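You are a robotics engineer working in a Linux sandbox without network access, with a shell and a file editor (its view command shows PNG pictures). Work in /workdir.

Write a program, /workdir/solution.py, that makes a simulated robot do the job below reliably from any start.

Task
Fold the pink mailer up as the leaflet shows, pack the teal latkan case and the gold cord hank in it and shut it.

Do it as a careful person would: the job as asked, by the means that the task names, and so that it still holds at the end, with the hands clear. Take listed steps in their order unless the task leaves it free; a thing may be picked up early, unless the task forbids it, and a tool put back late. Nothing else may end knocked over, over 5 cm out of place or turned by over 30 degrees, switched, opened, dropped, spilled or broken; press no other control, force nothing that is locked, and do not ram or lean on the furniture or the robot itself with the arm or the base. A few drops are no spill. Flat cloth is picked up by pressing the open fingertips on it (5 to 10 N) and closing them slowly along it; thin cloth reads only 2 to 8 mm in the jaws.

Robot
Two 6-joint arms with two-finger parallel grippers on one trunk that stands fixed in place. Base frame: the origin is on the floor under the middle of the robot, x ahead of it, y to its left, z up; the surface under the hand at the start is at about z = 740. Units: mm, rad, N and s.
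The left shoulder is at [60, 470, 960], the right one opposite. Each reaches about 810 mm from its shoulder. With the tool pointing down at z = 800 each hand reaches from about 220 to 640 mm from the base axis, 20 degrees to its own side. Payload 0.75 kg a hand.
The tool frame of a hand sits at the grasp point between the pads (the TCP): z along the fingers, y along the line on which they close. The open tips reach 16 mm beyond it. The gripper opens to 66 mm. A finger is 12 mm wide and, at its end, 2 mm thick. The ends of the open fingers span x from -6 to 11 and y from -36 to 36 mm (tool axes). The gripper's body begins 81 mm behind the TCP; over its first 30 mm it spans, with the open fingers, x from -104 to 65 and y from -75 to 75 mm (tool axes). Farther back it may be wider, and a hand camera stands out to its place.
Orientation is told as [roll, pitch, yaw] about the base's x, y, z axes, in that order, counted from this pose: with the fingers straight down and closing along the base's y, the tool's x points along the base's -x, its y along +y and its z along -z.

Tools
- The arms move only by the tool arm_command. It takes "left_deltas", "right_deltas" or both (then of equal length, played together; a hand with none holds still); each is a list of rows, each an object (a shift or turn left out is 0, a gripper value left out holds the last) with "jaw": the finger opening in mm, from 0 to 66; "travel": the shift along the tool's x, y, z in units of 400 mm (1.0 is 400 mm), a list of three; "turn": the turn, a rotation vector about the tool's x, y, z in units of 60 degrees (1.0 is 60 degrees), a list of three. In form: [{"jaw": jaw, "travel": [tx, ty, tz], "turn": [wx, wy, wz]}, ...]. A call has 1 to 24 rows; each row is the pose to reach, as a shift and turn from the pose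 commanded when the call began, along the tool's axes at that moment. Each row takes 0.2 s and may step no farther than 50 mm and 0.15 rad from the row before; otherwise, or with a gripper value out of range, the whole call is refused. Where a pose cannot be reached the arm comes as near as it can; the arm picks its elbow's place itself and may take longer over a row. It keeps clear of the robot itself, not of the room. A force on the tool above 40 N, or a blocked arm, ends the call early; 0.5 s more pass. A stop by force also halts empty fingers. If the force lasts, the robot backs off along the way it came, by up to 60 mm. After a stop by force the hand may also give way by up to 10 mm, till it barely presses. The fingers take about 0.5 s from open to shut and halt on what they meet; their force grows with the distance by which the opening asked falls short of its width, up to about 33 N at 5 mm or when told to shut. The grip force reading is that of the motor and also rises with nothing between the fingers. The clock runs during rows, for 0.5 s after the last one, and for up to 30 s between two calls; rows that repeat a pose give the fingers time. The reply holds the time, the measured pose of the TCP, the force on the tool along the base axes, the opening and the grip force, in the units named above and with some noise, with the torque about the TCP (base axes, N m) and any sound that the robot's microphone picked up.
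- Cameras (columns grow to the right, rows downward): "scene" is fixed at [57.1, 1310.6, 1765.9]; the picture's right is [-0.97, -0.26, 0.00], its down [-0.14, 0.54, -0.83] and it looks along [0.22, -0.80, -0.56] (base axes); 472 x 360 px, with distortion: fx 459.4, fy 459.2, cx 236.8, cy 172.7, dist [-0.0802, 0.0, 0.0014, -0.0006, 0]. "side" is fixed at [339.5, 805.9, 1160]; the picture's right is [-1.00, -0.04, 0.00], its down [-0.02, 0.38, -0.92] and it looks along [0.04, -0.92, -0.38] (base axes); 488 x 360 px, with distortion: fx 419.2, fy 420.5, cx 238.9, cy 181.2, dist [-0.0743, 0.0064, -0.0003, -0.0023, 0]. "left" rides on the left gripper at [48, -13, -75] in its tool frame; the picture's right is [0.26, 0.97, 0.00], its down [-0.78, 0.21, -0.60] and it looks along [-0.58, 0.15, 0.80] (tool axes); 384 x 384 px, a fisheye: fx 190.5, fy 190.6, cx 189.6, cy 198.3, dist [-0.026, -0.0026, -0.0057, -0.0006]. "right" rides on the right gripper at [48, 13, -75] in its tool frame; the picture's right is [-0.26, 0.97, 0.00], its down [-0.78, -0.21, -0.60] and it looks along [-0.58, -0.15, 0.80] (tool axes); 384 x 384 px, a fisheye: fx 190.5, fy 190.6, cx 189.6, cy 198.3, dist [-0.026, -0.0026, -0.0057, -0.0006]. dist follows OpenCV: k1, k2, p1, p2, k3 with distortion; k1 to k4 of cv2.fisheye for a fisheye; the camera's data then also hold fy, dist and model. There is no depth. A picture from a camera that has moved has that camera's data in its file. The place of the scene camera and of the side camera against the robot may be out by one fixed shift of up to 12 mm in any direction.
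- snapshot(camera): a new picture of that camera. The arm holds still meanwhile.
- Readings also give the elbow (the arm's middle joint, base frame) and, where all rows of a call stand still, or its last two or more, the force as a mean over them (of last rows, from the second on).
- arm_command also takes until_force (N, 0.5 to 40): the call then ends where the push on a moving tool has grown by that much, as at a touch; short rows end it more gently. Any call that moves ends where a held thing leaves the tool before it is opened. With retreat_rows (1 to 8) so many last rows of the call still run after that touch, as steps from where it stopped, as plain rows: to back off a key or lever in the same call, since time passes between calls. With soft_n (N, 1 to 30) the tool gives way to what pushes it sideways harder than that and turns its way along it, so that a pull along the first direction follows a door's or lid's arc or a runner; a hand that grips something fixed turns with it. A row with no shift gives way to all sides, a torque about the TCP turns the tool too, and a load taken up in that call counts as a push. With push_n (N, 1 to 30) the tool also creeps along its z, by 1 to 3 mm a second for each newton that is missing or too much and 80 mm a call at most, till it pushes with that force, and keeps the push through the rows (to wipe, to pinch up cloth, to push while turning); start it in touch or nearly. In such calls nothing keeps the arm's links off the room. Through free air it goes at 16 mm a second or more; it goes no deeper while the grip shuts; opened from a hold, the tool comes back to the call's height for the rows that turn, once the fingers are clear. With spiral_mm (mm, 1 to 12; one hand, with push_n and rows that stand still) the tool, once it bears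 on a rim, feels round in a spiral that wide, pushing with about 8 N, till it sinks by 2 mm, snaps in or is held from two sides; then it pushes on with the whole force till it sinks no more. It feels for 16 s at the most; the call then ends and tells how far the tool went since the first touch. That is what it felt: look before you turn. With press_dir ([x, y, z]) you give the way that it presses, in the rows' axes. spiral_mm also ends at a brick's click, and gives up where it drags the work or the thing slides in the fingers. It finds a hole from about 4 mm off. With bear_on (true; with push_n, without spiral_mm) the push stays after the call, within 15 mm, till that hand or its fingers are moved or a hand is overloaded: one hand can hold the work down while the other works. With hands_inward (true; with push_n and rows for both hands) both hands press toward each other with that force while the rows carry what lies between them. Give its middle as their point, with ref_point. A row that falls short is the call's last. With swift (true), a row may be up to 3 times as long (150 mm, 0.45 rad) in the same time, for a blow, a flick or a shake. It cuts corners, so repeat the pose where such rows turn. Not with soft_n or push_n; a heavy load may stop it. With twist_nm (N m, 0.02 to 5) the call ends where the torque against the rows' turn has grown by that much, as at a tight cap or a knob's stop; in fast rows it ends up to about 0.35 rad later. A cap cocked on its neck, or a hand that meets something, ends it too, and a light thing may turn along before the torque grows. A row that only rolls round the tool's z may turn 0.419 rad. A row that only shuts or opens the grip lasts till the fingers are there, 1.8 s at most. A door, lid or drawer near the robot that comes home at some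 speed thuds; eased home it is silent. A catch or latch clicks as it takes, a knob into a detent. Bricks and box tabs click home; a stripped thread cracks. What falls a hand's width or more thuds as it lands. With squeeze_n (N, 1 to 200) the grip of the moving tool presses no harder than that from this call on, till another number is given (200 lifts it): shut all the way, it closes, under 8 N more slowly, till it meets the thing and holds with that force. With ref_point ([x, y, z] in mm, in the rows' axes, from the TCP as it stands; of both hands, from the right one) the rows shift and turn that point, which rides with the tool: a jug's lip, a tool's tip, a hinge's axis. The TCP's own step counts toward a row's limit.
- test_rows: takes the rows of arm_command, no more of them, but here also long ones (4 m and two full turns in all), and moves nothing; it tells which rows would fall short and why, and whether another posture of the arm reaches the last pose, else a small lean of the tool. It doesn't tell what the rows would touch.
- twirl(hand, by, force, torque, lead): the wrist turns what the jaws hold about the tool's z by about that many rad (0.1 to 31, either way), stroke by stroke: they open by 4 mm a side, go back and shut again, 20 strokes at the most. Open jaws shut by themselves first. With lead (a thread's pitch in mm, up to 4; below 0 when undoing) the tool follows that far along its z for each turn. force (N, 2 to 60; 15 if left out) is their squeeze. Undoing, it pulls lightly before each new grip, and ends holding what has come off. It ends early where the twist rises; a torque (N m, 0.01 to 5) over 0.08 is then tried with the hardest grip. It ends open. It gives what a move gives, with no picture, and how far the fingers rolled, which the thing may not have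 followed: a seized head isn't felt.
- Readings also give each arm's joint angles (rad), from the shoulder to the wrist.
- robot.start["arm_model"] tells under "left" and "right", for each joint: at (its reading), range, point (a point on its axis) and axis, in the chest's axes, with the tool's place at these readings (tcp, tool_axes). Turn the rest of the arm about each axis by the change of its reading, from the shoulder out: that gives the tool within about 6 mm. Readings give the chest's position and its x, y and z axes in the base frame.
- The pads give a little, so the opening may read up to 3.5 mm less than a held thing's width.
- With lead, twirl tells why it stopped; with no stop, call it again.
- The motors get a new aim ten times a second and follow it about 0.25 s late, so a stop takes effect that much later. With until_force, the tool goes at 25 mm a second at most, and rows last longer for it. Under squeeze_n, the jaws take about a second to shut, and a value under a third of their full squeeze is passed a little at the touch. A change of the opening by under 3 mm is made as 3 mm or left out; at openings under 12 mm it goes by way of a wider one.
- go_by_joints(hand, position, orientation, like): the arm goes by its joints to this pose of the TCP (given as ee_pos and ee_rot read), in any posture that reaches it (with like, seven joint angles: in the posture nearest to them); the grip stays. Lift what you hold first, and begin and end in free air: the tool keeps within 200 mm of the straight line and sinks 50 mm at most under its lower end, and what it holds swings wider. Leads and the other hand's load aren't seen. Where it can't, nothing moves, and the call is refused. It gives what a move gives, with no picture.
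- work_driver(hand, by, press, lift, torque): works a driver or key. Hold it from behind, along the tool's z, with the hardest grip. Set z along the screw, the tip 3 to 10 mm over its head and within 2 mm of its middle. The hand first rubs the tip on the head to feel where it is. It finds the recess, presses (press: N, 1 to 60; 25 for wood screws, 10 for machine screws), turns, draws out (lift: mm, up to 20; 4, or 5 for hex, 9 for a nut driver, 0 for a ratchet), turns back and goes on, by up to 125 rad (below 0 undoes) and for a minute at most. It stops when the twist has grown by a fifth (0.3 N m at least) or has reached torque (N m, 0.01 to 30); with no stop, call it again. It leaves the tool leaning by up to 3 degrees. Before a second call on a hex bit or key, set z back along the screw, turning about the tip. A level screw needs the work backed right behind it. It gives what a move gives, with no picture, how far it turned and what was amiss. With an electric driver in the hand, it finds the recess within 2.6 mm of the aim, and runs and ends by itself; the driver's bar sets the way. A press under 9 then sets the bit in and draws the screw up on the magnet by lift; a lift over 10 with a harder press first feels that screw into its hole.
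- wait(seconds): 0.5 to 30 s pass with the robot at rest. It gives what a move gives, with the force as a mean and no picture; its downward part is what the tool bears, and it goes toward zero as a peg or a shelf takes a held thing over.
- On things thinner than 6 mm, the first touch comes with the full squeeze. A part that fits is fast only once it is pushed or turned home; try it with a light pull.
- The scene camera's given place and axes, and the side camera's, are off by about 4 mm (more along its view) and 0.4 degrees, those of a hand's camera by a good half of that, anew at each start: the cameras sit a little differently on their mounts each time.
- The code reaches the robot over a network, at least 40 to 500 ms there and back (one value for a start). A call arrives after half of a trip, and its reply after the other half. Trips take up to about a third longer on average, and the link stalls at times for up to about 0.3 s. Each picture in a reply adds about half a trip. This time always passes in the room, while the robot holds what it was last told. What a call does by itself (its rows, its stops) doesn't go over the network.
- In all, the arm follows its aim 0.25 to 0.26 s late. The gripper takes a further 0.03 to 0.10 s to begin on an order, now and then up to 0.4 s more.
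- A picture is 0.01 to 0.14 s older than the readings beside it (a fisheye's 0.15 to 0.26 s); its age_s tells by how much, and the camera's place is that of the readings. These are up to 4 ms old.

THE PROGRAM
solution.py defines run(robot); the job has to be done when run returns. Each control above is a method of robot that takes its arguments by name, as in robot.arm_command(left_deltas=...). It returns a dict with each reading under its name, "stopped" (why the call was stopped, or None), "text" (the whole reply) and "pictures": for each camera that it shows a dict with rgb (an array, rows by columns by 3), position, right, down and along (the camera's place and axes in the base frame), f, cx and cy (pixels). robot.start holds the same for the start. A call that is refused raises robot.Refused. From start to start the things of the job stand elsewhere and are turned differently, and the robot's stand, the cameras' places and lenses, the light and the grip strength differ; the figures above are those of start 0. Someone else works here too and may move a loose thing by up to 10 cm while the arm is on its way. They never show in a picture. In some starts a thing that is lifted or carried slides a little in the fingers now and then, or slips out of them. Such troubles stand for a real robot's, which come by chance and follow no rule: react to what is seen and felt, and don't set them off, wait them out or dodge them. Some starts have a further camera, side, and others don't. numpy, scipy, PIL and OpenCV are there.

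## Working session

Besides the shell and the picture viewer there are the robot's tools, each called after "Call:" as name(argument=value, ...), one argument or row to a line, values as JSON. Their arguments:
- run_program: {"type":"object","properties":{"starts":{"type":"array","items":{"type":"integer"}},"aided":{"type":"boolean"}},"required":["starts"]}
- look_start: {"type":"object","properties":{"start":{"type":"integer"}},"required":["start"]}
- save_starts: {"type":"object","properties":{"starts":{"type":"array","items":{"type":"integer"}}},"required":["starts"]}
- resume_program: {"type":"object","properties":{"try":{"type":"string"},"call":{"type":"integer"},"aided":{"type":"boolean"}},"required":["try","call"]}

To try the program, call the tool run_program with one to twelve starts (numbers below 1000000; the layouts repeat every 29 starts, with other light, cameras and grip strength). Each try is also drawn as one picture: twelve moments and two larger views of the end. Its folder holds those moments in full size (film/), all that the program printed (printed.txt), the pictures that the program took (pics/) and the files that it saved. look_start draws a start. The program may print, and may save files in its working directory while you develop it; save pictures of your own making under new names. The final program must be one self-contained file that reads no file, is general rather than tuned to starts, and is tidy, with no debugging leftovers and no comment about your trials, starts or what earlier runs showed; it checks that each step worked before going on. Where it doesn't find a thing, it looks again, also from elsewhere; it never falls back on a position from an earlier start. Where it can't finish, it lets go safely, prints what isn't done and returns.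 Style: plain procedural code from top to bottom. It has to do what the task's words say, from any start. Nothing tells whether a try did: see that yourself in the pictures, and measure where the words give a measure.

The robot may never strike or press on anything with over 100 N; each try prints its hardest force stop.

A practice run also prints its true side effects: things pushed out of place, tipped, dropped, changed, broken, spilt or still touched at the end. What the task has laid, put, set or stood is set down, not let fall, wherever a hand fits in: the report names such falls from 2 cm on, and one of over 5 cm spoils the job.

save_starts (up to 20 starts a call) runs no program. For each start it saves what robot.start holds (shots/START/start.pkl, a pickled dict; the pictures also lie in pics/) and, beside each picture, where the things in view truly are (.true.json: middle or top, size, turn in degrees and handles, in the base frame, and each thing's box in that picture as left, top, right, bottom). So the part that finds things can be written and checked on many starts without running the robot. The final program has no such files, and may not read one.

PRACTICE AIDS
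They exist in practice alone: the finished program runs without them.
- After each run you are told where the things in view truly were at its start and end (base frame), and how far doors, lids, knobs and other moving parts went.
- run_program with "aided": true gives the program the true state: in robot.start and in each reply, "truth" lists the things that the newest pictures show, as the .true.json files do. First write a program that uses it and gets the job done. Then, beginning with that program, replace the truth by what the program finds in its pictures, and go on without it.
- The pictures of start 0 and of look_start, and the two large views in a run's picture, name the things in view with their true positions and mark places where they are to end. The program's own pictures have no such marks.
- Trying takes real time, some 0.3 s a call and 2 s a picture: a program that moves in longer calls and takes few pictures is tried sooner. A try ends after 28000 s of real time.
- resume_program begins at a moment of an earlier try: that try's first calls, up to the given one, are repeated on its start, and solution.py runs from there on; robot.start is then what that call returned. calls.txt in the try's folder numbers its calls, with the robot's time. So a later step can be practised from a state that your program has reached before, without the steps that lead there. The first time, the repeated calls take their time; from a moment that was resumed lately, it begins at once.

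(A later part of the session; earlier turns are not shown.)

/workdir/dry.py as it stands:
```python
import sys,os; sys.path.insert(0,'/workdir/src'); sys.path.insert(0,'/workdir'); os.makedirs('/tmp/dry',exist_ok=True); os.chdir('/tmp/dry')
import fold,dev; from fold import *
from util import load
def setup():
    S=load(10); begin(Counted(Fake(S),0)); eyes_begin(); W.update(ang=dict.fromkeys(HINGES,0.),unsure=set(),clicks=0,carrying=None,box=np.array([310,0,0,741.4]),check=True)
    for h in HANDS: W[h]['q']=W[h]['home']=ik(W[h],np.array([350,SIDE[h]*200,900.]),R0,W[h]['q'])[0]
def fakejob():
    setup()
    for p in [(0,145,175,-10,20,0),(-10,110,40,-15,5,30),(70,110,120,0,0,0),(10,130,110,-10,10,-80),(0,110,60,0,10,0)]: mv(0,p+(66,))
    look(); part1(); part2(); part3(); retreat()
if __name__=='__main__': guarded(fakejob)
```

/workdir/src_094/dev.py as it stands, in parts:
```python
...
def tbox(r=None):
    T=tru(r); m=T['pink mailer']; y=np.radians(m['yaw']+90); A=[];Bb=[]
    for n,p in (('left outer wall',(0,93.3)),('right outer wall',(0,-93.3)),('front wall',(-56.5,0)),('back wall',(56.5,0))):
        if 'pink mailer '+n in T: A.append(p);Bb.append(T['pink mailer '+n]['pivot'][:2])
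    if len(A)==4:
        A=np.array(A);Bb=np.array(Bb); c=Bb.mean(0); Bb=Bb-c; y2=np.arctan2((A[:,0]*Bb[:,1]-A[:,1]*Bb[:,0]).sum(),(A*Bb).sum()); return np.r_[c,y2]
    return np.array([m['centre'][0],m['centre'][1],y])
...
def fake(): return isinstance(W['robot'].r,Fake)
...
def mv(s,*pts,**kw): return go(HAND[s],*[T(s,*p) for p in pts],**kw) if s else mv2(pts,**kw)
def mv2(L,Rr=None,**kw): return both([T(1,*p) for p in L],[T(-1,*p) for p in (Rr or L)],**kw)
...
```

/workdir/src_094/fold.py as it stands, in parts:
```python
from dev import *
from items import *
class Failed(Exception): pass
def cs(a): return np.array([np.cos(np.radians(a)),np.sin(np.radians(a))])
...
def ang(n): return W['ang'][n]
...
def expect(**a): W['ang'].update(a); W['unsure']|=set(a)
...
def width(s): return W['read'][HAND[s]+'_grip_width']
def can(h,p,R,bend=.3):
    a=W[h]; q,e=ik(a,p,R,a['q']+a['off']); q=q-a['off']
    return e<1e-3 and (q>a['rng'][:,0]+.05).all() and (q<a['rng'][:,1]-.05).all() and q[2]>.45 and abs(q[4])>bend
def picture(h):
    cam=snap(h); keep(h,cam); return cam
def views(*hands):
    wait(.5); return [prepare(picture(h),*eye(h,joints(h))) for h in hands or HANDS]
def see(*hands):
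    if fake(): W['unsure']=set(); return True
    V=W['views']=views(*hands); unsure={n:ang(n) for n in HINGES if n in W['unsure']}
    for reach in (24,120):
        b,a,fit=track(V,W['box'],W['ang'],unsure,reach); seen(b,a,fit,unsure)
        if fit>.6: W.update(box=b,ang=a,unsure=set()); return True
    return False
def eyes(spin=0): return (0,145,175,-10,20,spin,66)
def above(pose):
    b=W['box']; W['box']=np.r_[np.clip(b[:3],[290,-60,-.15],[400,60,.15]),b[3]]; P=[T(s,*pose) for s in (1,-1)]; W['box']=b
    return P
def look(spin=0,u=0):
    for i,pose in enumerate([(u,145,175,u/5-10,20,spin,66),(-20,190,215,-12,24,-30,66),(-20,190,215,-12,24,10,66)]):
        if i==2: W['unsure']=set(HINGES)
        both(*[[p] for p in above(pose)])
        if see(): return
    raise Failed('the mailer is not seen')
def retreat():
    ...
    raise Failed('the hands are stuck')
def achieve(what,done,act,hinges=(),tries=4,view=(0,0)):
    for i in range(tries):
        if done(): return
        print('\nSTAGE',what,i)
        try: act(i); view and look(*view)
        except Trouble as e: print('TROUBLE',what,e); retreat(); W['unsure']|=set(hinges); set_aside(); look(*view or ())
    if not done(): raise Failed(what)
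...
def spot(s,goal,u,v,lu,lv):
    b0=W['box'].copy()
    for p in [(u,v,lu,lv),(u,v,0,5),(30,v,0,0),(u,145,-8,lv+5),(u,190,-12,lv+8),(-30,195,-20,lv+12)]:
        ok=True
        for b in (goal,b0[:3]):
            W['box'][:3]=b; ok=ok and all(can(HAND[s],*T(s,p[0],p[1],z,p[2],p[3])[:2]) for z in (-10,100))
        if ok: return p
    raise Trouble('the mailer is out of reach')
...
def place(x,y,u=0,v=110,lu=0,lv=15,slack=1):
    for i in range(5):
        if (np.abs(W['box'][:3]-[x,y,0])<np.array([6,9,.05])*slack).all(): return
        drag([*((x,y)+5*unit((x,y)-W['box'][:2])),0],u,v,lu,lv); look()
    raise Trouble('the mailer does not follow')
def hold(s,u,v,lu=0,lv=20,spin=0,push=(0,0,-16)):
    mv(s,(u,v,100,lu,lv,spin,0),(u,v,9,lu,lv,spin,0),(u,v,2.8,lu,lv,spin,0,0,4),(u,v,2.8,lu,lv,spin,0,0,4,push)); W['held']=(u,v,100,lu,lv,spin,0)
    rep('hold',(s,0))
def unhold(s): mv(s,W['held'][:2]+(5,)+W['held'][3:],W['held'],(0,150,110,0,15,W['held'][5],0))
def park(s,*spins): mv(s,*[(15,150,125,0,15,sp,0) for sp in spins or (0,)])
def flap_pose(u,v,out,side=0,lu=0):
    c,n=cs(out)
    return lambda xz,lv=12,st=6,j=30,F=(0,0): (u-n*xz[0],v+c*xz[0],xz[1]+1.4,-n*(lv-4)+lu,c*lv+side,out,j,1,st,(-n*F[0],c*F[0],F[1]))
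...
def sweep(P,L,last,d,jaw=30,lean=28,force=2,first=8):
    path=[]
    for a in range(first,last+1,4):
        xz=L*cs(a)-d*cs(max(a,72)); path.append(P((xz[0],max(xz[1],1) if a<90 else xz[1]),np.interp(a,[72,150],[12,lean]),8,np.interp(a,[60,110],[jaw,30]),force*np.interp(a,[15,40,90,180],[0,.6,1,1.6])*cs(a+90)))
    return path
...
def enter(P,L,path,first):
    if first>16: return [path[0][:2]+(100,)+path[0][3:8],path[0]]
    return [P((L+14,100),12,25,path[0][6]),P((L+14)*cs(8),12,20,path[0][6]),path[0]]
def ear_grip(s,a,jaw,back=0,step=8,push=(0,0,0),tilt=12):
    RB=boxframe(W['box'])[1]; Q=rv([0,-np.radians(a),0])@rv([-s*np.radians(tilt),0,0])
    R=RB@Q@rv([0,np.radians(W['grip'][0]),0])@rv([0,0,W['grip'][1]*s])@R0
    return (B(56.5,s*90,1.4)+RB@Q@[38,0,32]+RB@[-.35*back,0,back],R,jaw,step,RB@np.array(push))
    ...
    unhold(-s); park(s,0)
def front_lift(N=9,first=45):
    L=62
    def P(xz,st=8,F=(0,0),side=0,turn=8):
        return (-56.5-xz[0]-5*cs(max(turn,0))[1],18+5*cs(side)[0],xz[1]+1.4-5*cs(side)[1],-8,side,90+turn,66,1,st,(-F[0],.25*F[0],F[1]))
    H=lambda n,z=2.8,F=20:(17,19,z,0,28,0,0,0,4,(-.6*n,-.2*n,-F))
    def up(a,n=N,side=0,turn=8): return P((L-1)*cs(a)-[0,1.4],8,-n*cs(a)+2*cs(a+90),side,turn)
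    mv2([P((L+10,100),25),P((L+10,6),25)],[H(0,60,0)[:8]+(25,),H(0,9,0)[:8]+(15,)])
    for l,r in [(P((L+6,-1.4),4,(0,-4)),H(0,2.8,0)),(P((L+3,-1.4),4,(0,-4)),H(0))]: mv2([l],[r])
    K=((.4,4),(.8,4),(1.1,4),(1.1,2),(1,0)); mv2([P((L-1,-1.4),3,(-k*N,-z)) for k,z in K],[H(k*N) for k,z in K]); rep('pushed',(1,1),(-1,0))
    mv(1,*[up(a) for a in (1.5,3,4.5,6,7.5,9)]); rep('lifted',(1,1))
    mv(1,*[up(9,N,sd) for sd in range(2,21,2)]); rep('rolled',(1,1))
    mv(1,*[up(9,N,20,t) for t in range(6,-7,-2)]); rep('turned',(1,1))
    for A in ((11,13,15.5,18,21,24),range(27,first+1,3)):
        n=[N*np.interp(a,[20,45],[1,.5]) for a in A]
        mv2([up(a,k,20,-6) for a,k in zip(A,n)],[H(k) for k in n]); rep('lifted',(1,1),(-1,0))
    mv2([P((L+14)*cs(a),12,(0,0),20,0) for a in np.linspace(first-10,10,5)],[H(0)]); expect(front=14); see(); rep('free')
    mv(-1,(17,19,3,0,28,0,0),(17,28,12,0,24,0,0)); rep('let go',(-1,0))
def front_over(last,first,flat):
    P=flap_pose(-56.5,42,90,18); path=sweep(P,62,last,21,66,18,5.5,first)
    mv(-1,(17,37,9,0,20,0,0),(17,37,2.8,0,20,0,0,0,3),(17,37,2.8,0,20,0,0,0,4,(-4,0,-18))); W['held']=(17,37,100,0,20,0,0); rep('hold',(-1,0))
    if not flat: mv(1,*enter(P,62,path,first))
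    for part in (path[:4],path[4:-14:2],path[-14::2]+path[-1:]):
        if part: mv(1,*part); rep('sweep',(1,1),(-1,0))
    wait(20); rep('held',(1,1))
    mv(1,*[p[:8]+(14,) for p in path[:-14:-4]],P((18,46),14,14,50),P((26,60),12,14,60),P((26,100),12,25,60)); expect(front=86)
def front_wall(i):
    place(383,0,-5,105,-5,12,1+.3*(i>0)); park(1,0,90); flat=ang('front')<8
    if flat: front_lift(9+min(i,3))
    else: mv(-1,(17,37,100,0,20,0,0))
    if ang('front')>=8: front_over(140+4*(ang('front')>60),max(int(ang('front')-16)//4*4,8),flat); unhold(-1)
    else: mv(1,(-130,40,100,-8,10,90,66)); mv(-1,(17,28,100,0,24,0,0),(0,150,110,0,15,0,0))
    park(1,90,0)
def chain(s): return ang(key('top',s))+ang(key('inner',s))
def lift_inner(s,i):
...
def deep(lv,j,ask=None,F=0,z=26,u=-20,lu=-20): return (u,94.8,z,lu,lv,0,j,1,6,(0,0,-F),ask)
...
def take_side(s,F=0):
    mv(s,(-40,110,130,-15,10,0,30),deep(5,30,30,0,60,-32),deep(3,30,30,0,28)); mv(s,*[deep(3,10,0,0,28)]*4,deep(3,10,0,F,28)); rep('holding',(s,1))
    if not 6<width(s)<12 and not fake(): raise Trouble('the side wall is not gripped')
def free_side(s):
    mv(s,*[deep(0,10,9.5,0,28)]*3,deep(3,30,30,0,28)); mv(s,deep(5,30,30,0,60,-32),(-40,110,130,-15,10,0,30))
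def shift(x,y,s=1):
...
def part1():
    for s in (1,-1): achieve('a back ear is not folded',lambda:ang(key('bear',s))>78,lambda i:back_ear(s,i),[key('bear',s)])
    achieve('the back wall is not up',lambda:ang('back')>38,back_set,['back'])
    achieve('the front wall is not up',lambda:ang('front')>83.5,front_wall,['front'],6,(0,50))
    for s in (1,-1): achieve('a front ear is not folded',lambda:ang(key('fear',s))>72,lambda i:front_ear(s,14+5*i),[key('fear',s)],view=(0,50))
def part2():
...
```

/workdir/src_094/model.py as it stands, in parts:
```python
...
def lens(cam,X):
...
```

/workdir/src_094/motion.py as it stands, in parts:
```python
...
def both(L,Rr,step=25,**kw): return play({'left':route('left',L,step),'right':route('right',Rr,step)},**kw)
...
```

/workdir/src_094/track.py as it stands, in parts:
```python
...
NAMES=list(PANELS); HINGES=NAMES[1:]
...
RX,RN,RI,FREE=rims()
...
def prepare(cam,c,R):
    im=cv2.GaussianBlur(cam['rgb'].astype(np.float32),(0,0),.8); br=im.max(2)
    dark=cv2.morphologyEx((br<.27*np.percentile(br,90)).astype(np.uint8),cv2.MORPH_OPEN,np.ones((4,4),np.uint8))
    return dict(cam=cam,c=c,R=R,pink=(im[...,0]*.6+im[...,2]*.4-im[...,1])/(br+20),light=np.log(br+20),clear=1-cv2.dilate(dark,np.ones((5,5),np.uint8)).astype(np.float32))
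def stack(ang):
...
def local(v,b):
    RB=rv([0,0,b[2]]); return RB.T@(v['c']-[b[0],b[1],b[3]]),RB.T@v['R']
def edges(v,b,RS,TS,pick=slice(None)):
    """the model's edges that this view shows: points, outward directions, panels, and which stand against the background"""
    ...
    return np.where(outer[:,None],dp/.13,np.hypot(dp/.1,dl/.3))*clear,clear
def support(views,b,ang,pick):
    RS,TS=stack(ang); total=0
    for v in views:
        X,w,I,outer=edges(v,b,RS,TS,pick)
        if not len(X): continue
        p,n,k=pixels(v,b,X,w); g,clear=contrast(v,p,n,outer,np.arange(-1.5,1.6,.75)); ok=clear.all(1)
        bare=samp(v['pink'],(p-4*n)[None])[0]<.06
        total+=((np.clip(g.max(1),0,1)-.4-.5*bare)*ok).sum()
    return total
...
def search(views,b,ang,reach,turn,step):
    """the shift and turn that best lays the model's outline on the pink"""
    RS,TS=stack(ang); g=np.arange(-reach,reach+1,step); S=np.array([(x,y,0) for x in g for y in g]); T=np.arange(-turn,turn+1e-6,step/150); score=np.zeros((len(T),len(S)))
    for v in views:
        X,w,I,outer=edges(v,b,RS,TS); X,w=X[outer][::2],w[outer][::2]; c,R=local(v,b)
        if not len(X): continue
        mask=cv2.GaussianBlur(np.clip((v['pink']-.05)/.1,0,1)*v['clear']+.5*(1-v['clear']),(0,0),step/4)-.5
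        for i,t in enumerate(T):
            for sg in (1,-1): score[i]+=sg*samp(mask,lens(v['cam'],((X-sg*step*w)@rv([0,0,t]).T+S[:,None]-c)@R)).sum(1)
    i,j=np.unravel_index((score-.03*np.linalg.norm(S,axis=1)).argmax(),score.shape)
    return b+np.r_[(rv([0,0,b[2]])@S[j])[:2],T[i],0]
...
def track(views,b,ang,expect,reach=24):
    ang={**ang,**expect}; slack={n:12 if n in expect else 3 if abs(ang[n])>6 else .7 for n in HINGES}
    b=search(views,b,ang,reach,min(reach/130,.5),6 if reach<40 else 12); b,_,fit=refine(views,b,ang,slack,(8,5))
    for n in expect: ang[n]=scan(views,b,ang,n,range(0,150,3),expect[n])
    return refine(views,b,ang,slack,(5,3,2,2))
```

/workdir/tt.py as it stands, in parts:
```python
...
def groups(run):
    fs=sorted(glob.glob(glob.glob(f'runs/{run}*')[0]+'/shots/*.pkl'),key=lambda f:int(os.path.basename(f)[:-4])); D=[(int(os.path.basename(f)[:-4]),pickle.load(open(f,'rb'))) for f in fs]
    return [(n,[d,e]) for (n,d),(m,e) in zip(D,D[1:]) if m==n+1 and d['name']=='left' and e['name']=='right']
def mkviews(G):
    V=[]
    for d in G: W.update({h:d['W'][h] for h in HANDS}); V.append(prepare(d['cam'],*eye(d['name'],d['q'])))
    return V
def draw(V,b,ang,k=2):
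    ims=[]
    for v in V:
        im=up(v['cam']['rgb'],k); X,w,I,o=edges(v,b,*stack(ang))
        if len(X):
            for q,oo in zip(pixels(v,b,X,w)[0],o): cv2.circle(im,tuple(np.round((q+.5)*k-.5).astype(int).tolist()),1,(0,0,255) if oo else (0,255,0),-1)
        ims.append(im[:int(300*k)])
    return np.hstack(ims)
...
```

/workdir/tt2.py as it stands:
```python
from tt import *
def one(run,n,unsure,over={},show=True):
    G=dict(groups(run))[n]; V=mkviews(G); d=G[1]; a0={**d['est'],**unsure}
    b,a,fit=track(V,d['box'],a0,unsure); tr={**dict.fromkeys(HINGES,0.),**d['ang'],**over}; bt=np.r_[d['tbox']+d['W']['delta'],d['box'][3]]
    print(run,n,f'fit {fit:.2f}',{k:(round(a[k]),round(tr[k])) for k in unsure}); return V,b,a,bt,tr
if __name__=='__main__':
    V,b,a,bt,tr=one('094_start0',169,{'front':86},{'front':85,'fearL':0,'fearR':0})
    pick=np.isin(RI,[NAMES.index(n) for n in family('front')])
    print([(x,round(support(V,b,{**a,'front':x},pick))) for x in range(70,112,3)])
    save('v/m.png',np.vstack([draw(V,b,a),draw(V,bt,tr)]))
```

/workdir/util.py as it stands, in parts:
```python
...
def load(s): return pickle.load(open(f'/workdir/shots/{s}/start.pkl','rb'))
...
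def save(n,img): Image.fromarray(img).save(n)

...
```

View /workdir/v/m.png

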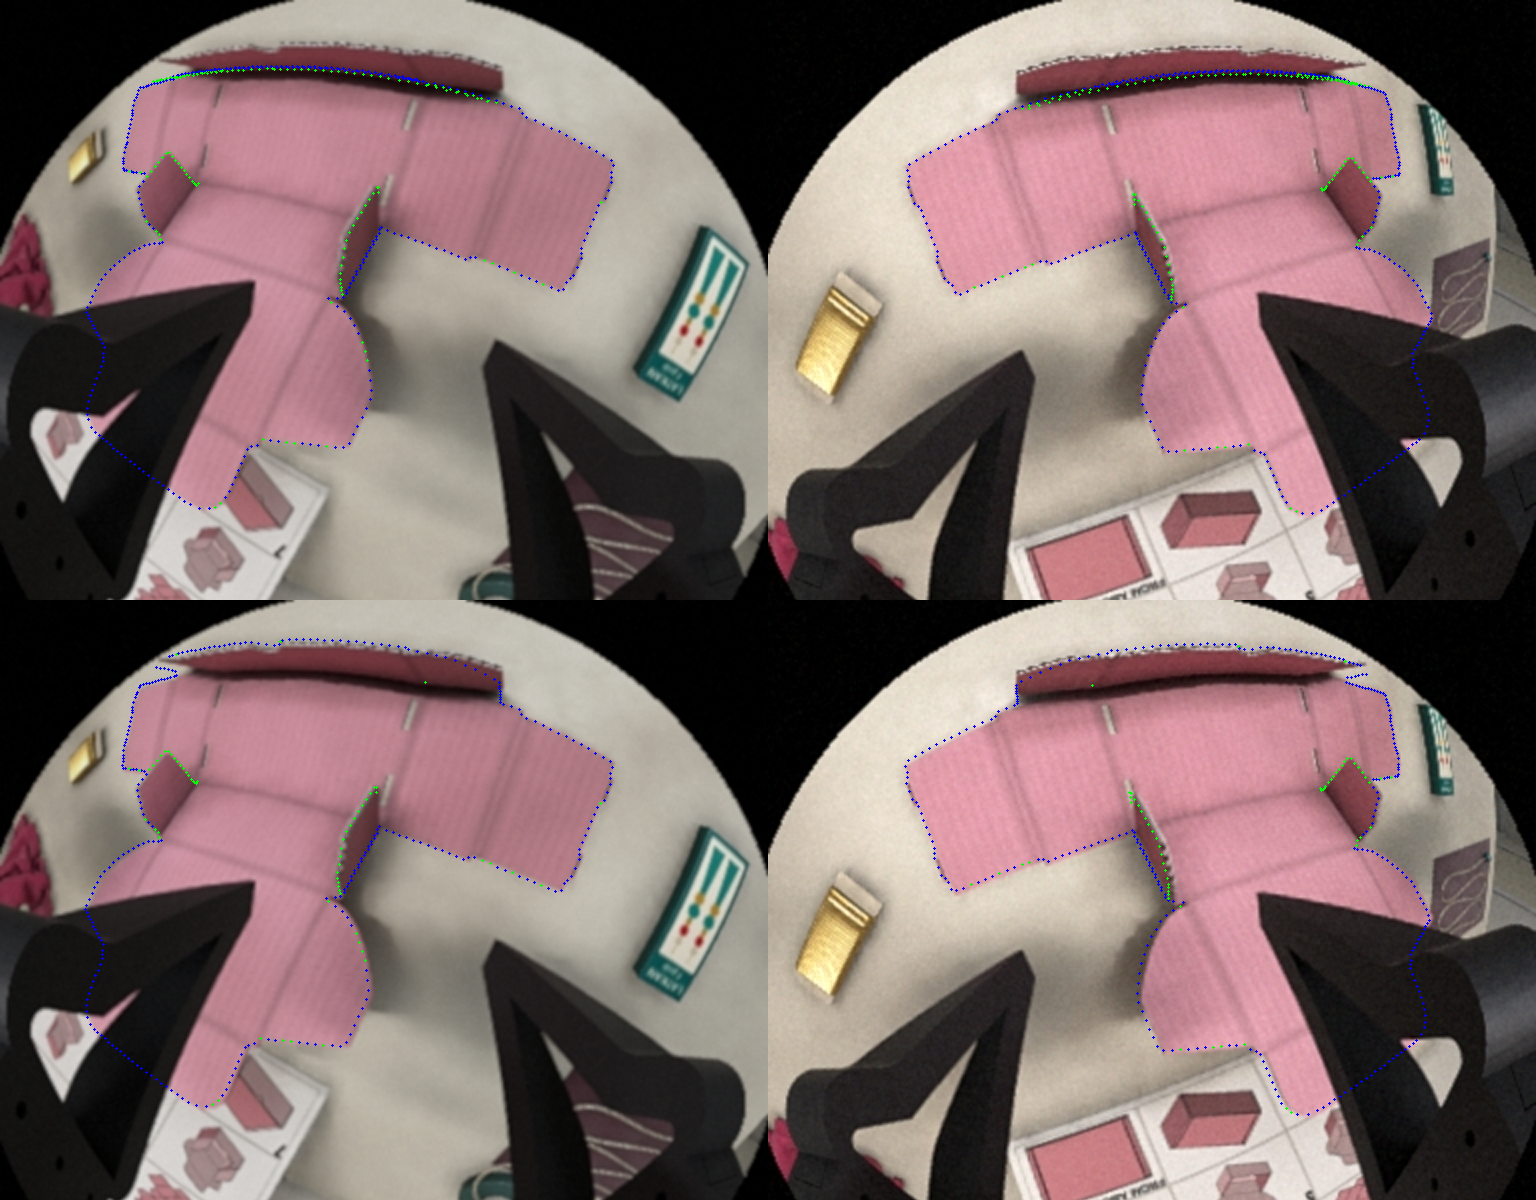

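```bash
cd /workdir && python3 - <<'E'
import re
s=open('src/track.py').read()
s=s.replace("""    return dict(cam=cam,c=c,R=R,pink=(im[...,0]*.6+im[...,2]*.4-im[...,1])/(br+20),light=np.log(br+20),clear=1-cv2.dilate(dark,np.ones((5,5),np.uint8)).astype(np.float32))""",
"""    pink=(im[...,0]*.6+im[...,2]*.4-im[...,1])/(br+20); clear=1-cv2.dilate(dark,np.ones((5,5),np.uint8)).astype(np.float32)
    return dict(cam=cam,c=c,R=R,pink=pink,light=np.log(br+20),clear=clear,card=(np.clip((pink-.05)/.1,0,1)-.5)*clear)""")
s=s.replace("""mask=cv2.GaussianBlur(np.clip((v['pink']-.05)/.1,0,1)*v['clear']+.5*(1-v['clear']),(0,0),step/4)-.5""","""mask=cv2.GaussianBlur(v['card'],(0,0),step/4)""")
s=s.replace("""    for v in views:
        X,w,I,outer=edges(v,b,RS,TS,pick)
""","""    for v in views:
        total+=cover(v,b,RS,TS)/AREA[0]; X,w,I,outer=edges(v,b,RS,TS,pick)
""")
s=s.replace("def support(","""AREA=[30]
def cover(v,b,RS,TS):
    c,R=local(v,b); p=np.round(8*lens(v['cam'],(np.einsum('nij,nj->ni',RS[RI],RX)+TS[RI]-c)@R)).astype(np.int32); mask=np.zeros(v['card'].shape,np.uint8)
    for i in range(len(NAMES)): cv2.fillPoly(mask,[p[RI==i]],1,shift=3)
    return v['card'][mask>0].sum()
def support(""")
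s=s.replace("range(0,150,3),expect[n])","range(0,94 if n in ('back','lid','outerL','outerR') else 150,3),expect[n])")
s=s.replace("    for n in expect: ang[n]=","    for n in list(expect)*(1+(len(expect)>1)): ang[n]=")
open('src/track.py','w').write(s)
E
cat > tt3.py <<'E'
from tt import *
import track as TR
from multiprocessing import Pool
def one(run):
    out=[]
    for n,G in groups(run):
        d=G[1]; U={k:d['est'][k] for k in HINGES if k in d['unsure']}
        if not U or d['tbox'] is None or d['W']['delta'] is None: continue
        if 'tuck' in U or 'lid' in U: U={k:d['est'][k] for k in ('lid','tuck')}
        V=mkviews(G)
        for reach in (24,120):
            b,a,fit=track(V,d['box'],d['est'],U,reach)
            if fit>.6: break
        tr={**dict.fromkeys(HINGES,0.),**d['ang']}
        out+=[f'{n}:{k}={tr[k]:.0f}>{a[k]:.0f}' for k in U if abs(a[k]-tr[k])>5.5 or (k=='front' and abs(a[k]-tr[k])>2.5)]
    return run+' '+' '.join(out)
if __name__=='__main__':
    if len(sys.argv)>2: TR.AREA[0]=float(sys.argv[2])
    with Pool(6) as p: print('\n'.join(p.map(one,[os.path.basename(x) for x in sorted(glob.glob(f'runs/{sys.argv[1]}*'))])))
E
sed -i "s#glob.glob(glob.glob(f'runs/{run}\*')\[0\]+#glob.glob(sorted(glob.glob(f'runs/{run}*'))[0]+#" tt.py; nproc; time python3 tt3.py 094
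```

```text
2
094_start0 169:front=146>89 258:topR=70>80 326:outerR=85>49 433:lid=14>-2
094_start1 
094_start10 208:front=139>85 304:topR=79>70 366:topR=77>70 366:innerR=-5>3 389:outerR=81>47 518:lid=35>12 553:tuck=1>71 563:lid=18>12 567:tuck=1>120 583:lid=89>83 583:tuck=-33>94
094_start18 169:front=142>86 264:topL=72>85 264:topR=71>86 325:outerR=81>44 433:lid=14>-2 441:tuck=148>121 450:lid=84>47 450:tuck=102>88 466:lid=86>49 466:tuck=51>79 482:lid=86>49
094_start2 
094_start21 189:front=141>86 336:outerR=82>46 444:lid=13>-2 461:lid=75>40 493:lid=86>49 509:lid=86>52
094_start3 156:front=0>-6 178:front=10>-1 207:front=17>6 230:front=146>89 319:topR=68>87 378:outerR=85>50 493:tuck=39>137 518:lid=86>51
094_start4 169:front=142>87 317:outerR=81>46
real	0m33.338s
user	0m59.994s
sys	0m0.807s
```

```bash
cd /workdir && python3 - <<'E'
from tt2 import *
V,b,a,bt,tr=one('094_start3',207,{'front':14}); print(b-bt)
save('v/m.png',np.vstack([draw(V,b,a),draw(V,bt,tr)]))
E
sed -n '/STAGE the front wall/,/STAGE a front ear/p' runs/094_start3/log.txt | grep -v near | sed -E "s/  +/ /g; s/\[ /[/g" | cut -c1-170 | head -30
```

```text
094_start3 207 fit 0.84 {'front': (6, 17)}
[-0.2  7.  -0.   0. ]
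STAGE the front wall is not up 0
#138 pulled: l tip[-10.4 103.5 2.9] e[-5.2 -1.6 0.9] F[-10.2 6.4 21. ] j0.0 r tip[-9.1 -103.8 2.7] e[-3.9 1.2 0.7] F[-11.1 -7.5 19.5] j0.0 box(390,-2,1.2) back=42 wingL=-
 see#143 fit 0.97 [-0.4 0.8 -0.4] 
#148 pushed: l tip[-117. 22.9 2.5] e[1.4 -0.8 2.6] F[-12. 7.8 -0.1] j66.1 r tip[16.2 -17.9 2.6] e[-0.8 1.1 -0.3] F[7.7 1.2 26.4] j0.0 box(393,-2,0.6) front=1 lid=-1 wingL
#149 lifted: l tip[-116.9 23. 6.1] e[0.7 -0.6 -3.4] F[-7.9 0. -4.2] j66.1 box(393,-2,0.6) front=3 
#150 rolled: l tip[-104.6 24. 9.1] e[12.3 2.1 1.5] F[1.8 -3.6 -1.9] j65.8 box(393,-2,0.6) front=0 
#151 turned: l tip[-104.4 22.7 12.5] e[11.8 0.5 5.1] F[-1.7 2.9 1.1] j65.8 box(393,-2,0.6) 
#152 lifted: l tip[-98.7 25.1 22.3] e[13. 2.8 -0.5] F[-0.6 0. -2.5] j65.8 r tip[15.7 -17.8 2.6] e[-1.3 1.2 -0.2] F[5.8 1.1 25.2] j0.0 box(393,-2,0.6) 
#153 lifted: l tip[-94.5 25.1 37.1] e[5. 2.8 -4.4] F[-0.2 0.6 -1.7] j65.8 r tip[15.4 -17.8 2.4] e[-1.6 1.1 -0.4] F[1.2 1.8 22.4] j0.0 box(393,-2,0.6) 
 see#157 fit 0.93 [-2.3 2.9 -0.1] front*=0-6
#157 free: box(393,-2,0.6) 
#158 let go: r tip[16.1 -29.3 2.5] e[-0.8 -1.1 -9.4] F[0.1 0.4 -2.4] j0.0 box(394,-2,0.6) 
 see#165 fit 0.98 [-1.2 0.9 0.2] front=0-5

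STAGE the front wall is not up 1
#170 pushed: l tip[-115.8 21.3 1.3] e[2.5 -2.5 1.5] F[-11.4 6.4 -0.7] j66.1 r tip[16. -17.6 3.1] e[-1. 1.3 0.2] F[8.1 1.9 22.6] j0.0 box(396,-2,0.4) 
#171 lifted: l tip[-116.4 21.6 4.7] e[1.2 -1.9 -4.9] F[-6.6 -1.1 -3.3] j66.1 box(396,-2,0.4) front=4 
#172 rolled: l tip[-116.9 21.3 5.9] e[0.6 -1.4 -1.9] F[-4.4 -6.6 -4. ] j66.1 box(396,-2,0.4) front=7 
#173 turned: l tip[-115.3 21.6 8.8] e[1.4 -1.1 1.1] F[-11.3 4.2 1.3] j66.1 box(396,-2,0.4) front=9 
#174 lifted: l tip[-114.2 22.1 15.4] e[-1.9 -1. -7.7] F[-8.8 -2.2 -4.6] j66.1 r tip[15.4 -17.6 2.4] e[-1.5 1.3 -0.4] F[8.4 3.1 22.2] j0.0 box(396,-2,0.4) front=15 
#175 lifted: l tip[-107.9 22.4 31.6] e[-7.7 -0.7 -10.4] F[-8. 0. -3.2] j66.1 r tip[16.7 -17.4 2.7] e[-0.3 1.5 -0.2] F[-0.3 -0.6 25.4] j0.0 box(396,-2,0.2) front=32 
 see#179 fit 0.84 [-1.1 6.7 -0.2] front*=10-11
#179 free: box(396,-2,0.2) front=10 

#180 let go: r tip[14.8 -28.9 5.6] e[-2.1 -0.8 -6.3] F[-0.7 -1.4 -2.4] j0.0 box(396,-2,0.2) 
 see#187 fit 0.96 [-1.2 0.3 0. ] front=10-10

STAGE the front wall is not up 2
#189 pulled: l tip[-1.1 105.7 3.3] e[3.6 0.7 1.3] F[7.7 -5.7 8.8] j0.0 r tip[-1.2 -104. 2.9] e[3.6 0.9 0.9] F[6.4 5.2 8.8] j0.0 box(388,-2,0.4) 
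 see#194 fit 0.96 [-0.1 0. -0.1] front=10-10
```

View /workdir/v/m.png

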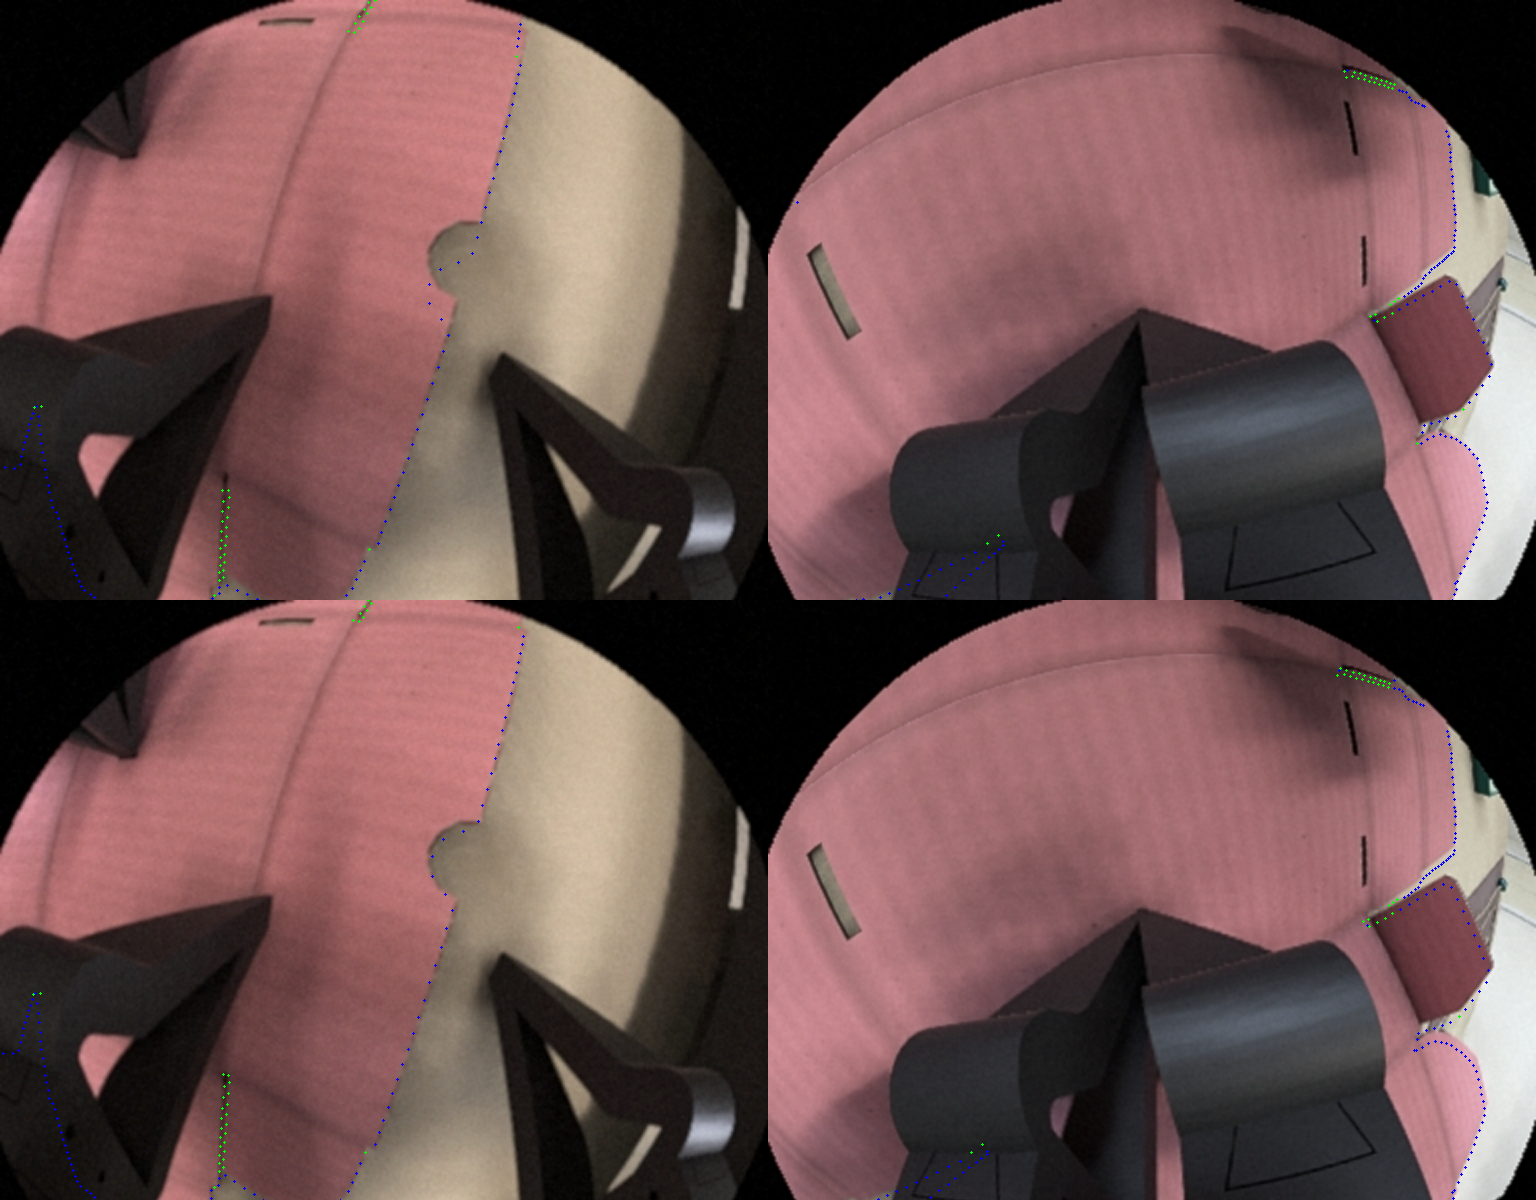

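```bash
cd /workdir && python3 - <<'E'
from tt2 import *
for run,ns in (('094_start3',(142,164,186,193)),('094_start21',(142,163,170)),('094_start0',(142,))):
    N=dict(groups(run))
    for n in ns:
        if n in N: one(run,n,{'front':14})
        else: print(run,[k for k in N if 135<k<200])
E
```

```text
094_start3 142 fit 0.97 {'front': (0, 0)}
094_start3 164 fit 0.99 {'front': (0, 0)}
094_start3 186 fit 0.96 {'front': (11, 10)}
094_start3 193 fit 0.97 {'front': (12, 10)}
094_start21 [141, 148, 162, 176, 189]
094_start21 [141, 148, 162, 176, 189]
094_start21 [141, 148, 162, 176, 189]
094_start0 142 fit 0.98 {'front': (0, 0)}
```

```bash
cd /workdir && for s in 1 2; do sed -E "s/  +/ /g; s/\[ /[/g" runs/094_start$s/log.txt | grep -v -E '^\s*$' | sed -n '/STAGE the hands/,$p' | cut -c1-330 | head -7; done; python3 - <<'E'
import sys; sys.path.insert(0,'src')
from dev import *
from util import load,truth
import json,glob
for s in range(29):
    T=json.load(open(glob.glob(f'shots/{s}/pics/*scene.true.json')[0])); T=T['things'] if isinstance(T,dict) else T
    b=tbox({'truth':T}); print(s,(b*[1,1,57.3]).round().astype(int),end='; ')
E
```

```text
STAGE the hands are not gauged 0
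 near at #42 of 13 rows: {'r platform': (-13, 10)}
 near at #43 of 14 rows: {'r platform': (-10, 0)}
#43 pulled: l tip[3. 107.6 32.4] e[2.9 -2.2 30.3] F[-2.8 3.8 2. ] j0.0 r tip[-4.6 -106.1 68.6] e[-4.3 3.7 66.5] F[-2.5 -4.7 0. ] j0.0 box(262,30,-24.3) [42: right hand out of reach, approached as far as the arm can: row 7 (row 7: the arm would meet the robot's body; short by 17.0 mm and 0.0 rad)]
 see#48 fit 0.19 [46.9 -15.1 15.5] 
 see#48 fit 1.00 [-0.4 -0.4 0.3] 
 near at #49 of 14 rows: {'r platform': (-12, 13)}
STAGE the hands are not gauged 0
 near at #43 of 13 rows: {'r platform': (-10, 10)}
 near at #44 of 11 rows: {'r platform': (-10, 0)}
#44 pulled: l tip[-0.6 106.6 3.1] e[-0.6 -3.1 1. ] F[3.7 -5.9 3.8] j0.0 r tip[-0.8 -110. 4. ] e[-0.7 -0.1 2. ] F[-3.6 -3.2 1.1] j0.0 box(277,-4,-18.0) [43: right hand out of reach, approached as far as the arm can: row 11 (row 11: the arm would meet the robot's body; short by 3.0 mm and 0.0 rad)]
 see#49 fit 1.00 [0.6 -0.1 0.4] 
 near at #50 of 13 rows: {'r platform': (-3, 12)}
#51 pulled: l tip[-1.7 106.4 3. ] e[-1.9 -3.5 0.9] F[1. -4.1 4.1] j0.0 r tip[0.3 -108.7 4.8] e[0.4 1.2 2.8] F[-2.5 -2.9 1. ] j0.0 box(278,1,-18.0) 
0 [336 -50 -16]; 1 [261  30 -24]; 2 [277 -65 -25]; 3 [346 -70 -22]; 4 [328  99 -39]; 5 [389 -73 -31]; 6 [326   0  31]; 7 [373 -51 -33]; 8 [328  90  33]; 9 [ 275 -134   33]; 10 [270 -23  -2]; 11 [287  41   2]; 12 [314  60 -27]; 13 [ 352 -102  -12]; 14 [302 -70  -6]; 15 [320  80  34]; 16 [287 -75  -9]; 17 [335 -53  19]; 18 [314  49  -1]; 19 [371  12  30]; 20 [306  85  14]; 21 [ 292 -138   23]; 22 [296  32  -6]; 23 [366 116 -30]; 24 [275  43 -27]; 25 [328 100   3]; 26 [346 -18  31]; 27 [380 -84 -26]; 28 [317 -65  12]; 
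```

```bash
cd /workdir && grep -h -B3 -E "TROUBLE|STOPPED [^t]" runs/094_start{0,3,4,10,18,21}/log.txt | grep -v -E "^\s*$|near at" | sed -E "s/  +/ /g; s/\[ /[/g" | cut -c1-190 | grep -v "lid is not" | head -30; sed -n '/STAGE the flap/,$p' runs/094_start3/log.txt | grep -E "^#" | head -4 | sed -E "s/  +/ /g" | cut -c1-150
```

```text
 see#249 fit 0.90 [0.5 -0.1 0.3] 
STOPPED stopped in row 23 (left hand): the held thing left the tool; the comma
--
 see#310 fit 0.51 [-0.5 1.4 0. ] innerL=56+4 front=87+4 outerR=4-4
STOPPED stopped in row 24 (left hand): the held thing left the tool; the comma
--
 see#539 fit 0.68 [2.3 0.4 -0.7] topL=95-10 innerL=85+10 wingL=88+4 lid*=64-3 tuck=40+49
--
 see#249 fit 0.64 [-1.6 0.4 0.1] outerL=4-4 front=85+4
STOPPED stopped in row 24 (right hand): the held thing left the tool; the comm
--
#281 straddle: l tip[-28. 136.6 31.9] e[1.9 -0.8 0.9] F[-1.8 2.4 1.9] j60.0 box(374,0,-3.0) back=90 bearL=87 innerL=5 outerL=62 topL=88 
#282 upright: l tip[-27.8 96.9 45.3] e[2. -0.1 1.2] F[-2.5 4.5 1.4] j60.0 box(374,0,-3.0) bearL=89 innerL=4 outerL=83 topL=73 
#283 over: l tip[-29.9 96.4 32.9] e[0. -0.7 1.3] F[-2.3 3.3 2.4] j63.1 box(373,-1,-2.0) innerL=14 outerL=86 topL=91 
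STOPPED stopped in row 8 (left hand): the held thing left the tool; the comman
--
#321 over: r tip[-30.4 -96.6 32. ] e[-0.1 -0.2 -0.4] F[-4. -4.5 1.3] j60.7 box(371,3,-5.0) z743 tilt1 innerL=88 innerR=20 outerR=85 topR=90 
STOPPED stopped in row 8 (right hand): the held thing left the tool; the comma
--
 see#432 fit 0.79 [-0.5 -0.5 -0. ] lid=23-26 tuck*=5+47 topL=94-11 innerL=86+8
--
--
--
--
STAGE the back wall is not up 0
#124 hold: l tip[-11.7 44.8 4.4] e[-3.8 0.7 1.6] F[-4.3 4.6 24.8] j0.0 box(320,0,-0.1) bearR=85 
TROUBLE the back wall is not up cannot reach [410. -89. 772.] [0.6 1.2 0.7 0.5 1.8 0.5] 1.3447062959433727e-09
--
 see#295 fit 0.67 [-0.3 1.3 -0.2] outerL=4-4
STOPPED stopped in row 23 (left hand): the held thing left the tool; the comma
#478 gripped: l tip[ 54.6 36.4 175.3] e[-1.9 0.4 -2.6] F[ 3.8 -4.2 20.6] j2.0 box(372,1,-2.0) back=90 lid=1 tuck=-2 wingL=87 wingR=93 
#479 bent: l tip[ 49. 34.9 175. ] e[-3.6 -0.9 0.4] F[-1.8 -2.1 14. ] j1.7 box(371,2,-3.0) z749 tilt8 front=89 lid=16 tuck=70 
#489 swept: l tip[ 14.2 34.3 173.1] e[-3.2 -0.7 -2.4] F[ 3.6 -2.9 9. ] j62.2 box(371,2,-2.0) lid=19 tuck=47 
#490 vee: l tip[ 56. 34.9 152.4] e[-2.1 0. 3.1] F[ 2.8 -5.7 4.7] j33.3 box(375,2,-2.0) z764 tilt23 lid=56 tuck=39 wingL=88 
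```

```bash
cd /workdir && python3 - <<'E'
import re
s=open('src/fold.py').read()
def rep(a,b,n=1):
    global s
    assert s.count(a)>=1,a
    s=s.replace(a,b)
rep("""    return e<1e-3 and (q>a['rng'][:,0]+.05).all() and (q<a['rng'][:,1]-.05).all() and q[2]>.45 and abs(q[4])>bend
""","""    x,y,z=(p+BODY@R.T).T; free=np.maximum(x-180,z-833).min()>8
    return free and e<1e-3 and (q>a['rng'][:,0]+.05).all() and (q<a['rng'][:,1]-.05).all() and q[2]>.45 and abs(q[4])>bend
""")
rep("def can(","BODY=np.array([(x,s*y,z) for x,y,z in ((65,27,-68),(32,38,-45),(30,60,-81),(-30,60,-81),(-104,24,-83)) for s in (1,-1)])\ndef can(")
rep("""def see(*hands):
    if fake(): W['unsure']=set(); return True
    V=W['views']=views(*hands); unsure""","""def see(earlier=()):
    if fake(): W['unsure']=set(); return True
    V=W['views']=[*earlier,*views()]; unsure""")
rep("""def look(spin=0,u=0):
    for i,pose in enumerate([(u,145,175,u/5-10,20,spin,66),(-20,190,215,-12,24,-30,66),(-20,190,215,-12,24,10,66)]):
        if i==2: W['unsure']=set(HINGES)
        both(*[[p] for p in above(pose)])
        if see(): return
""","""TOP=[eyes()]; FRONT=[(50,145,175,0,20,0,66)]; LID=[(0,145,215,-10,35,0,66),(0,145,175,-10,35,-50,66)]; HIGH=[(-20,190,215,-12,24,s,66) for s in (-30,10)]
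def look(view=TOP):
    for i,poses in enumerate([view,HIGH,HIGH]):
        if i==2: W['unsure']=set(HINGES)
        V=[]
        for pose in poses:
            both(*[[p] for p in above(pose)])
            if pose is not poses[-1] and not fake(): V+=views()
        if see(V): return
""")
rep("tries=4,view=(0,0)):","tries=4,view=TOP):")
rep("view and look(*view)","view and look(view)")
rep("look(*view or ())","look(view or TOP)")
rep("""    for p in [(u,v,lu,lv),(u,v,0,5),(30,v,0,0),(u,145,-8,lv+5),(u,190,-12,lv+8),(-30,195,-20,lv+12)]:
""","""    for p in sorted(product((u,25,45,-30),(v,80,145,190),(lu,10,-10,-20),(lv,5,25)),key=lambda p:np.abs(np.subtract(p,(u,v,lu,lv)))@[1,.7,3,2]):
""")
rep("from items import *","from items import *\nfrom itertools import product")
rep("""    mv2([P((L+14)*cs(a),12,(0,0),20,0) for a in np.linspace(first-10,10,5)],[H(0)]); expect(front=14); see(); rep('free')
    mv(-1,(17,19,3,0,28,0,0),(17,28,12,0,24,0,0)); rep('let go',(-1,0))
def front_over(last,first,flat):
    P=flap_pose(-56.5,42,90,18); path=sweep(P,62,last,21,66,18,5.5,first)
    mv(-1,(17,37,9,0,20,0,0),(17,37,2.8,0,20,0,0,0,3),(17,37,2.8,0,20,0,0,0,4,(-4,0,-18))); W['held']=(17,37,100,0,20,0,0); rep('hold',(-1,0))
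    if not flat: mv(1,*enter(P,62,path,first))
""","""    mv2([P((L+14)*cs(a),12,(0,0),20,0) for a in np.linspace(first-10,20,3)],[H(0)]); expect(front=14); rep('free')
    mv2([(-130,45,60,-8,20,90,66),(-110,80,110,-8,10,90,66)],[(17,19,3,0,28,0,0),(17,40,40,0,24,0,0),(0,150,110,0,15,0,0)]); park(1,90,0)
def front_wall(i):
    place(383,0,-5,105,-5,12,1.6); park(1,0,90); last=140+4*(ang('front')>60); first=max(int(ang('front')-16)//4*4,8)
    P=flap_pose(-56.5,42,90,18); path=sweep(P,62,last,21,66,18,5.5,first)
    hold(-1,17,37,0,20,0,(-4,0,-18)); mv(1,*enter(P,62,path,first))
""")
rep("""P((26,100),12,25,60)); expect(front=86)
def front_wall(i):
    place(383,0,-5,105,-5,12,1+.3*(i>0)); park(1,0,90); flat=ang('front')<8
    if flat: front_lift(9+min(i,3))
    else: mv(-1,(17,37,100,0,20,0,0))
    if ang('front')>=8: front_over(140+4*(ang('front')>60),max(int(ang('front')-16)//4*4,8),flat); unhold(-1)
    else: mv(1,(-130,40,100,-8,10,90,66)); mv(-1,(17,28,100,0,24,0,0),(0,150,110,0,15,0,0))
    park(1,90,0)
""","""P((26,100),12,25,60)); expect(front=86); unhold(-1); park(1,90,0)
""")
rep("""def front_lift(N=9,first=45):
    L=62
""","""def front_lift(i,first=45):
    place(383,0,-5,105,-5,12,1+.3*(i>0)); park(1,0,90); L=62; N=9+min(i,3)
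""")
rep("z=2.8,F=20:(17,19","z=2.8,F=19:(17,19")
rep("""    achieve('the front wall is not up',lambda:ang('front')>83.5,front_wall,['front'],6,(0,50))""","""    achieve('the front wall is not lifted',lambda:ang('front')>=8,front_lift,['front'],7)
    achieve('the front wall is not up',lambda:ang('front')>83.5,front_wall,['front'],view=FRONT)""")
rep("view=(0,50))","view=FRONT)")
rep("""mv(s,(-40,110,130,-15,10,0,30),deep(5,30,30,0,60,-32),deep(3,30,30,0,28))""","""mv(s,(-40,110,130,-15,10,0,30),deep(5,14,30,0,72,-34),deep(3,14,30,0,28))""")
rep("""mv(s,*[deep(0,10,9.5,0,28)]*3,deep(3,30,30,0,28)); mv(s,deep(5,30,30,0,60,-32),""","""mv(s,*[deep(0,10,9.5,0,28)]*3,deep(3,18,30,0,28)); mv(s,deep(5,18,30,0,60,-32),""")
open('src/fold.py','w').write(s)
E
python3 - <<'E'
from dry import *
setup(); print(W['left']['rng'].round(2).T)
for x in (300,310,320):
    W['box']=np.array([x,-5,0,741.4]); o=[]
    for rel in (38,33):
        W['grip']=(rel,0); o+=[ik(W['right'],*ear_grip(-1,a,56,b)[:2],W['right']['q'])[0][[2,4]] for a,b in ((0,60),(0,0),(20,0),(90,0))]
    print(x,(np.array(o)*100).round().astype(int).tolist())
import json,glob
for b in [(261,30,-24),(277,-65,-25),(275,-134,33),(292,-138,23),(366,116,-30),(389,-73,-31),(275,43,-27),(328,99,-39),(250,0,-40),(250,0,40),(400,150,-40),(400,-150,40),(400,150,40),(250,150,40),(250,150,-40)]:
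    o=[]
    for s in (1,-1):
        W['box']=np.array([b[0],b[1],b[2]/57.3,741.4])
        try: o.append(spot(s,[310,0,0],0,110,0,15))
        except Trouble: o.append(None)
    print(b,o)
E
```

```text
[[-3.  -1.8  0.  -3.  -1.8 -3. ]
 [ 3.   1.2  3.1  3.   2.2  3. ]]
300 [[105, 164], [90, 163], [133, 118], [207, 75], [114, 154], [102, 151], [142, 107], [208, 85]]
310 [[99, 168], [82, 167], [129, 121], [206, 74], [108, 157], [95, 154], [137, 109], [207, 84]]
320 [[91, 171], [73, 171], [124, 123], [204, 73], [102, 160], [87, 158], [133, 112], [206, 82]]
(261, 30, -24) [(0, 110, 0, 15), (45, 80, 0, 15)]
(277, -65, -25) [(0, 110, 0, 15), (25, 110, 10, 15)]
(275, -134, 33) [(45, 80, 0, 15), (0, 110, 0, 15)]
(292, -138, 23) [(25, 110, 0, 15), (0, 110, 0, 15)]
(366, 116, -30) [(0, 110, 0, 15), (0, 110, 0, 15)]
(389, -73, -31) [(0, 110, 0, 15), (0, 110, 0, 15)]
(275, 43, -27) [(0, 110, 0, 15), (45, 110, 0, 5)]
(328, 99, -39) [(0, 110, 0, 15), (0, 110, 0, 5)]
(250, 0, -40) [(0, 110, 0, 15), None]
(250, 0, 40) [None, (0, 110, 0, 15)]
(400, 150, -40) [(0, 110, 0, 15), (0, 110, 0, 15)]
(400, -150, 40) [(0, 110, 0, 15), (0, 110, 0, 15)]
(400, 150, 40) [(0, 110, 0, 5), (-30, 110, -20, 5)]
(250, 150, 40) [None, (0, 110, 0, 15)]
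(250, 150, -40) [(0, 110, 0, 15), None]
```

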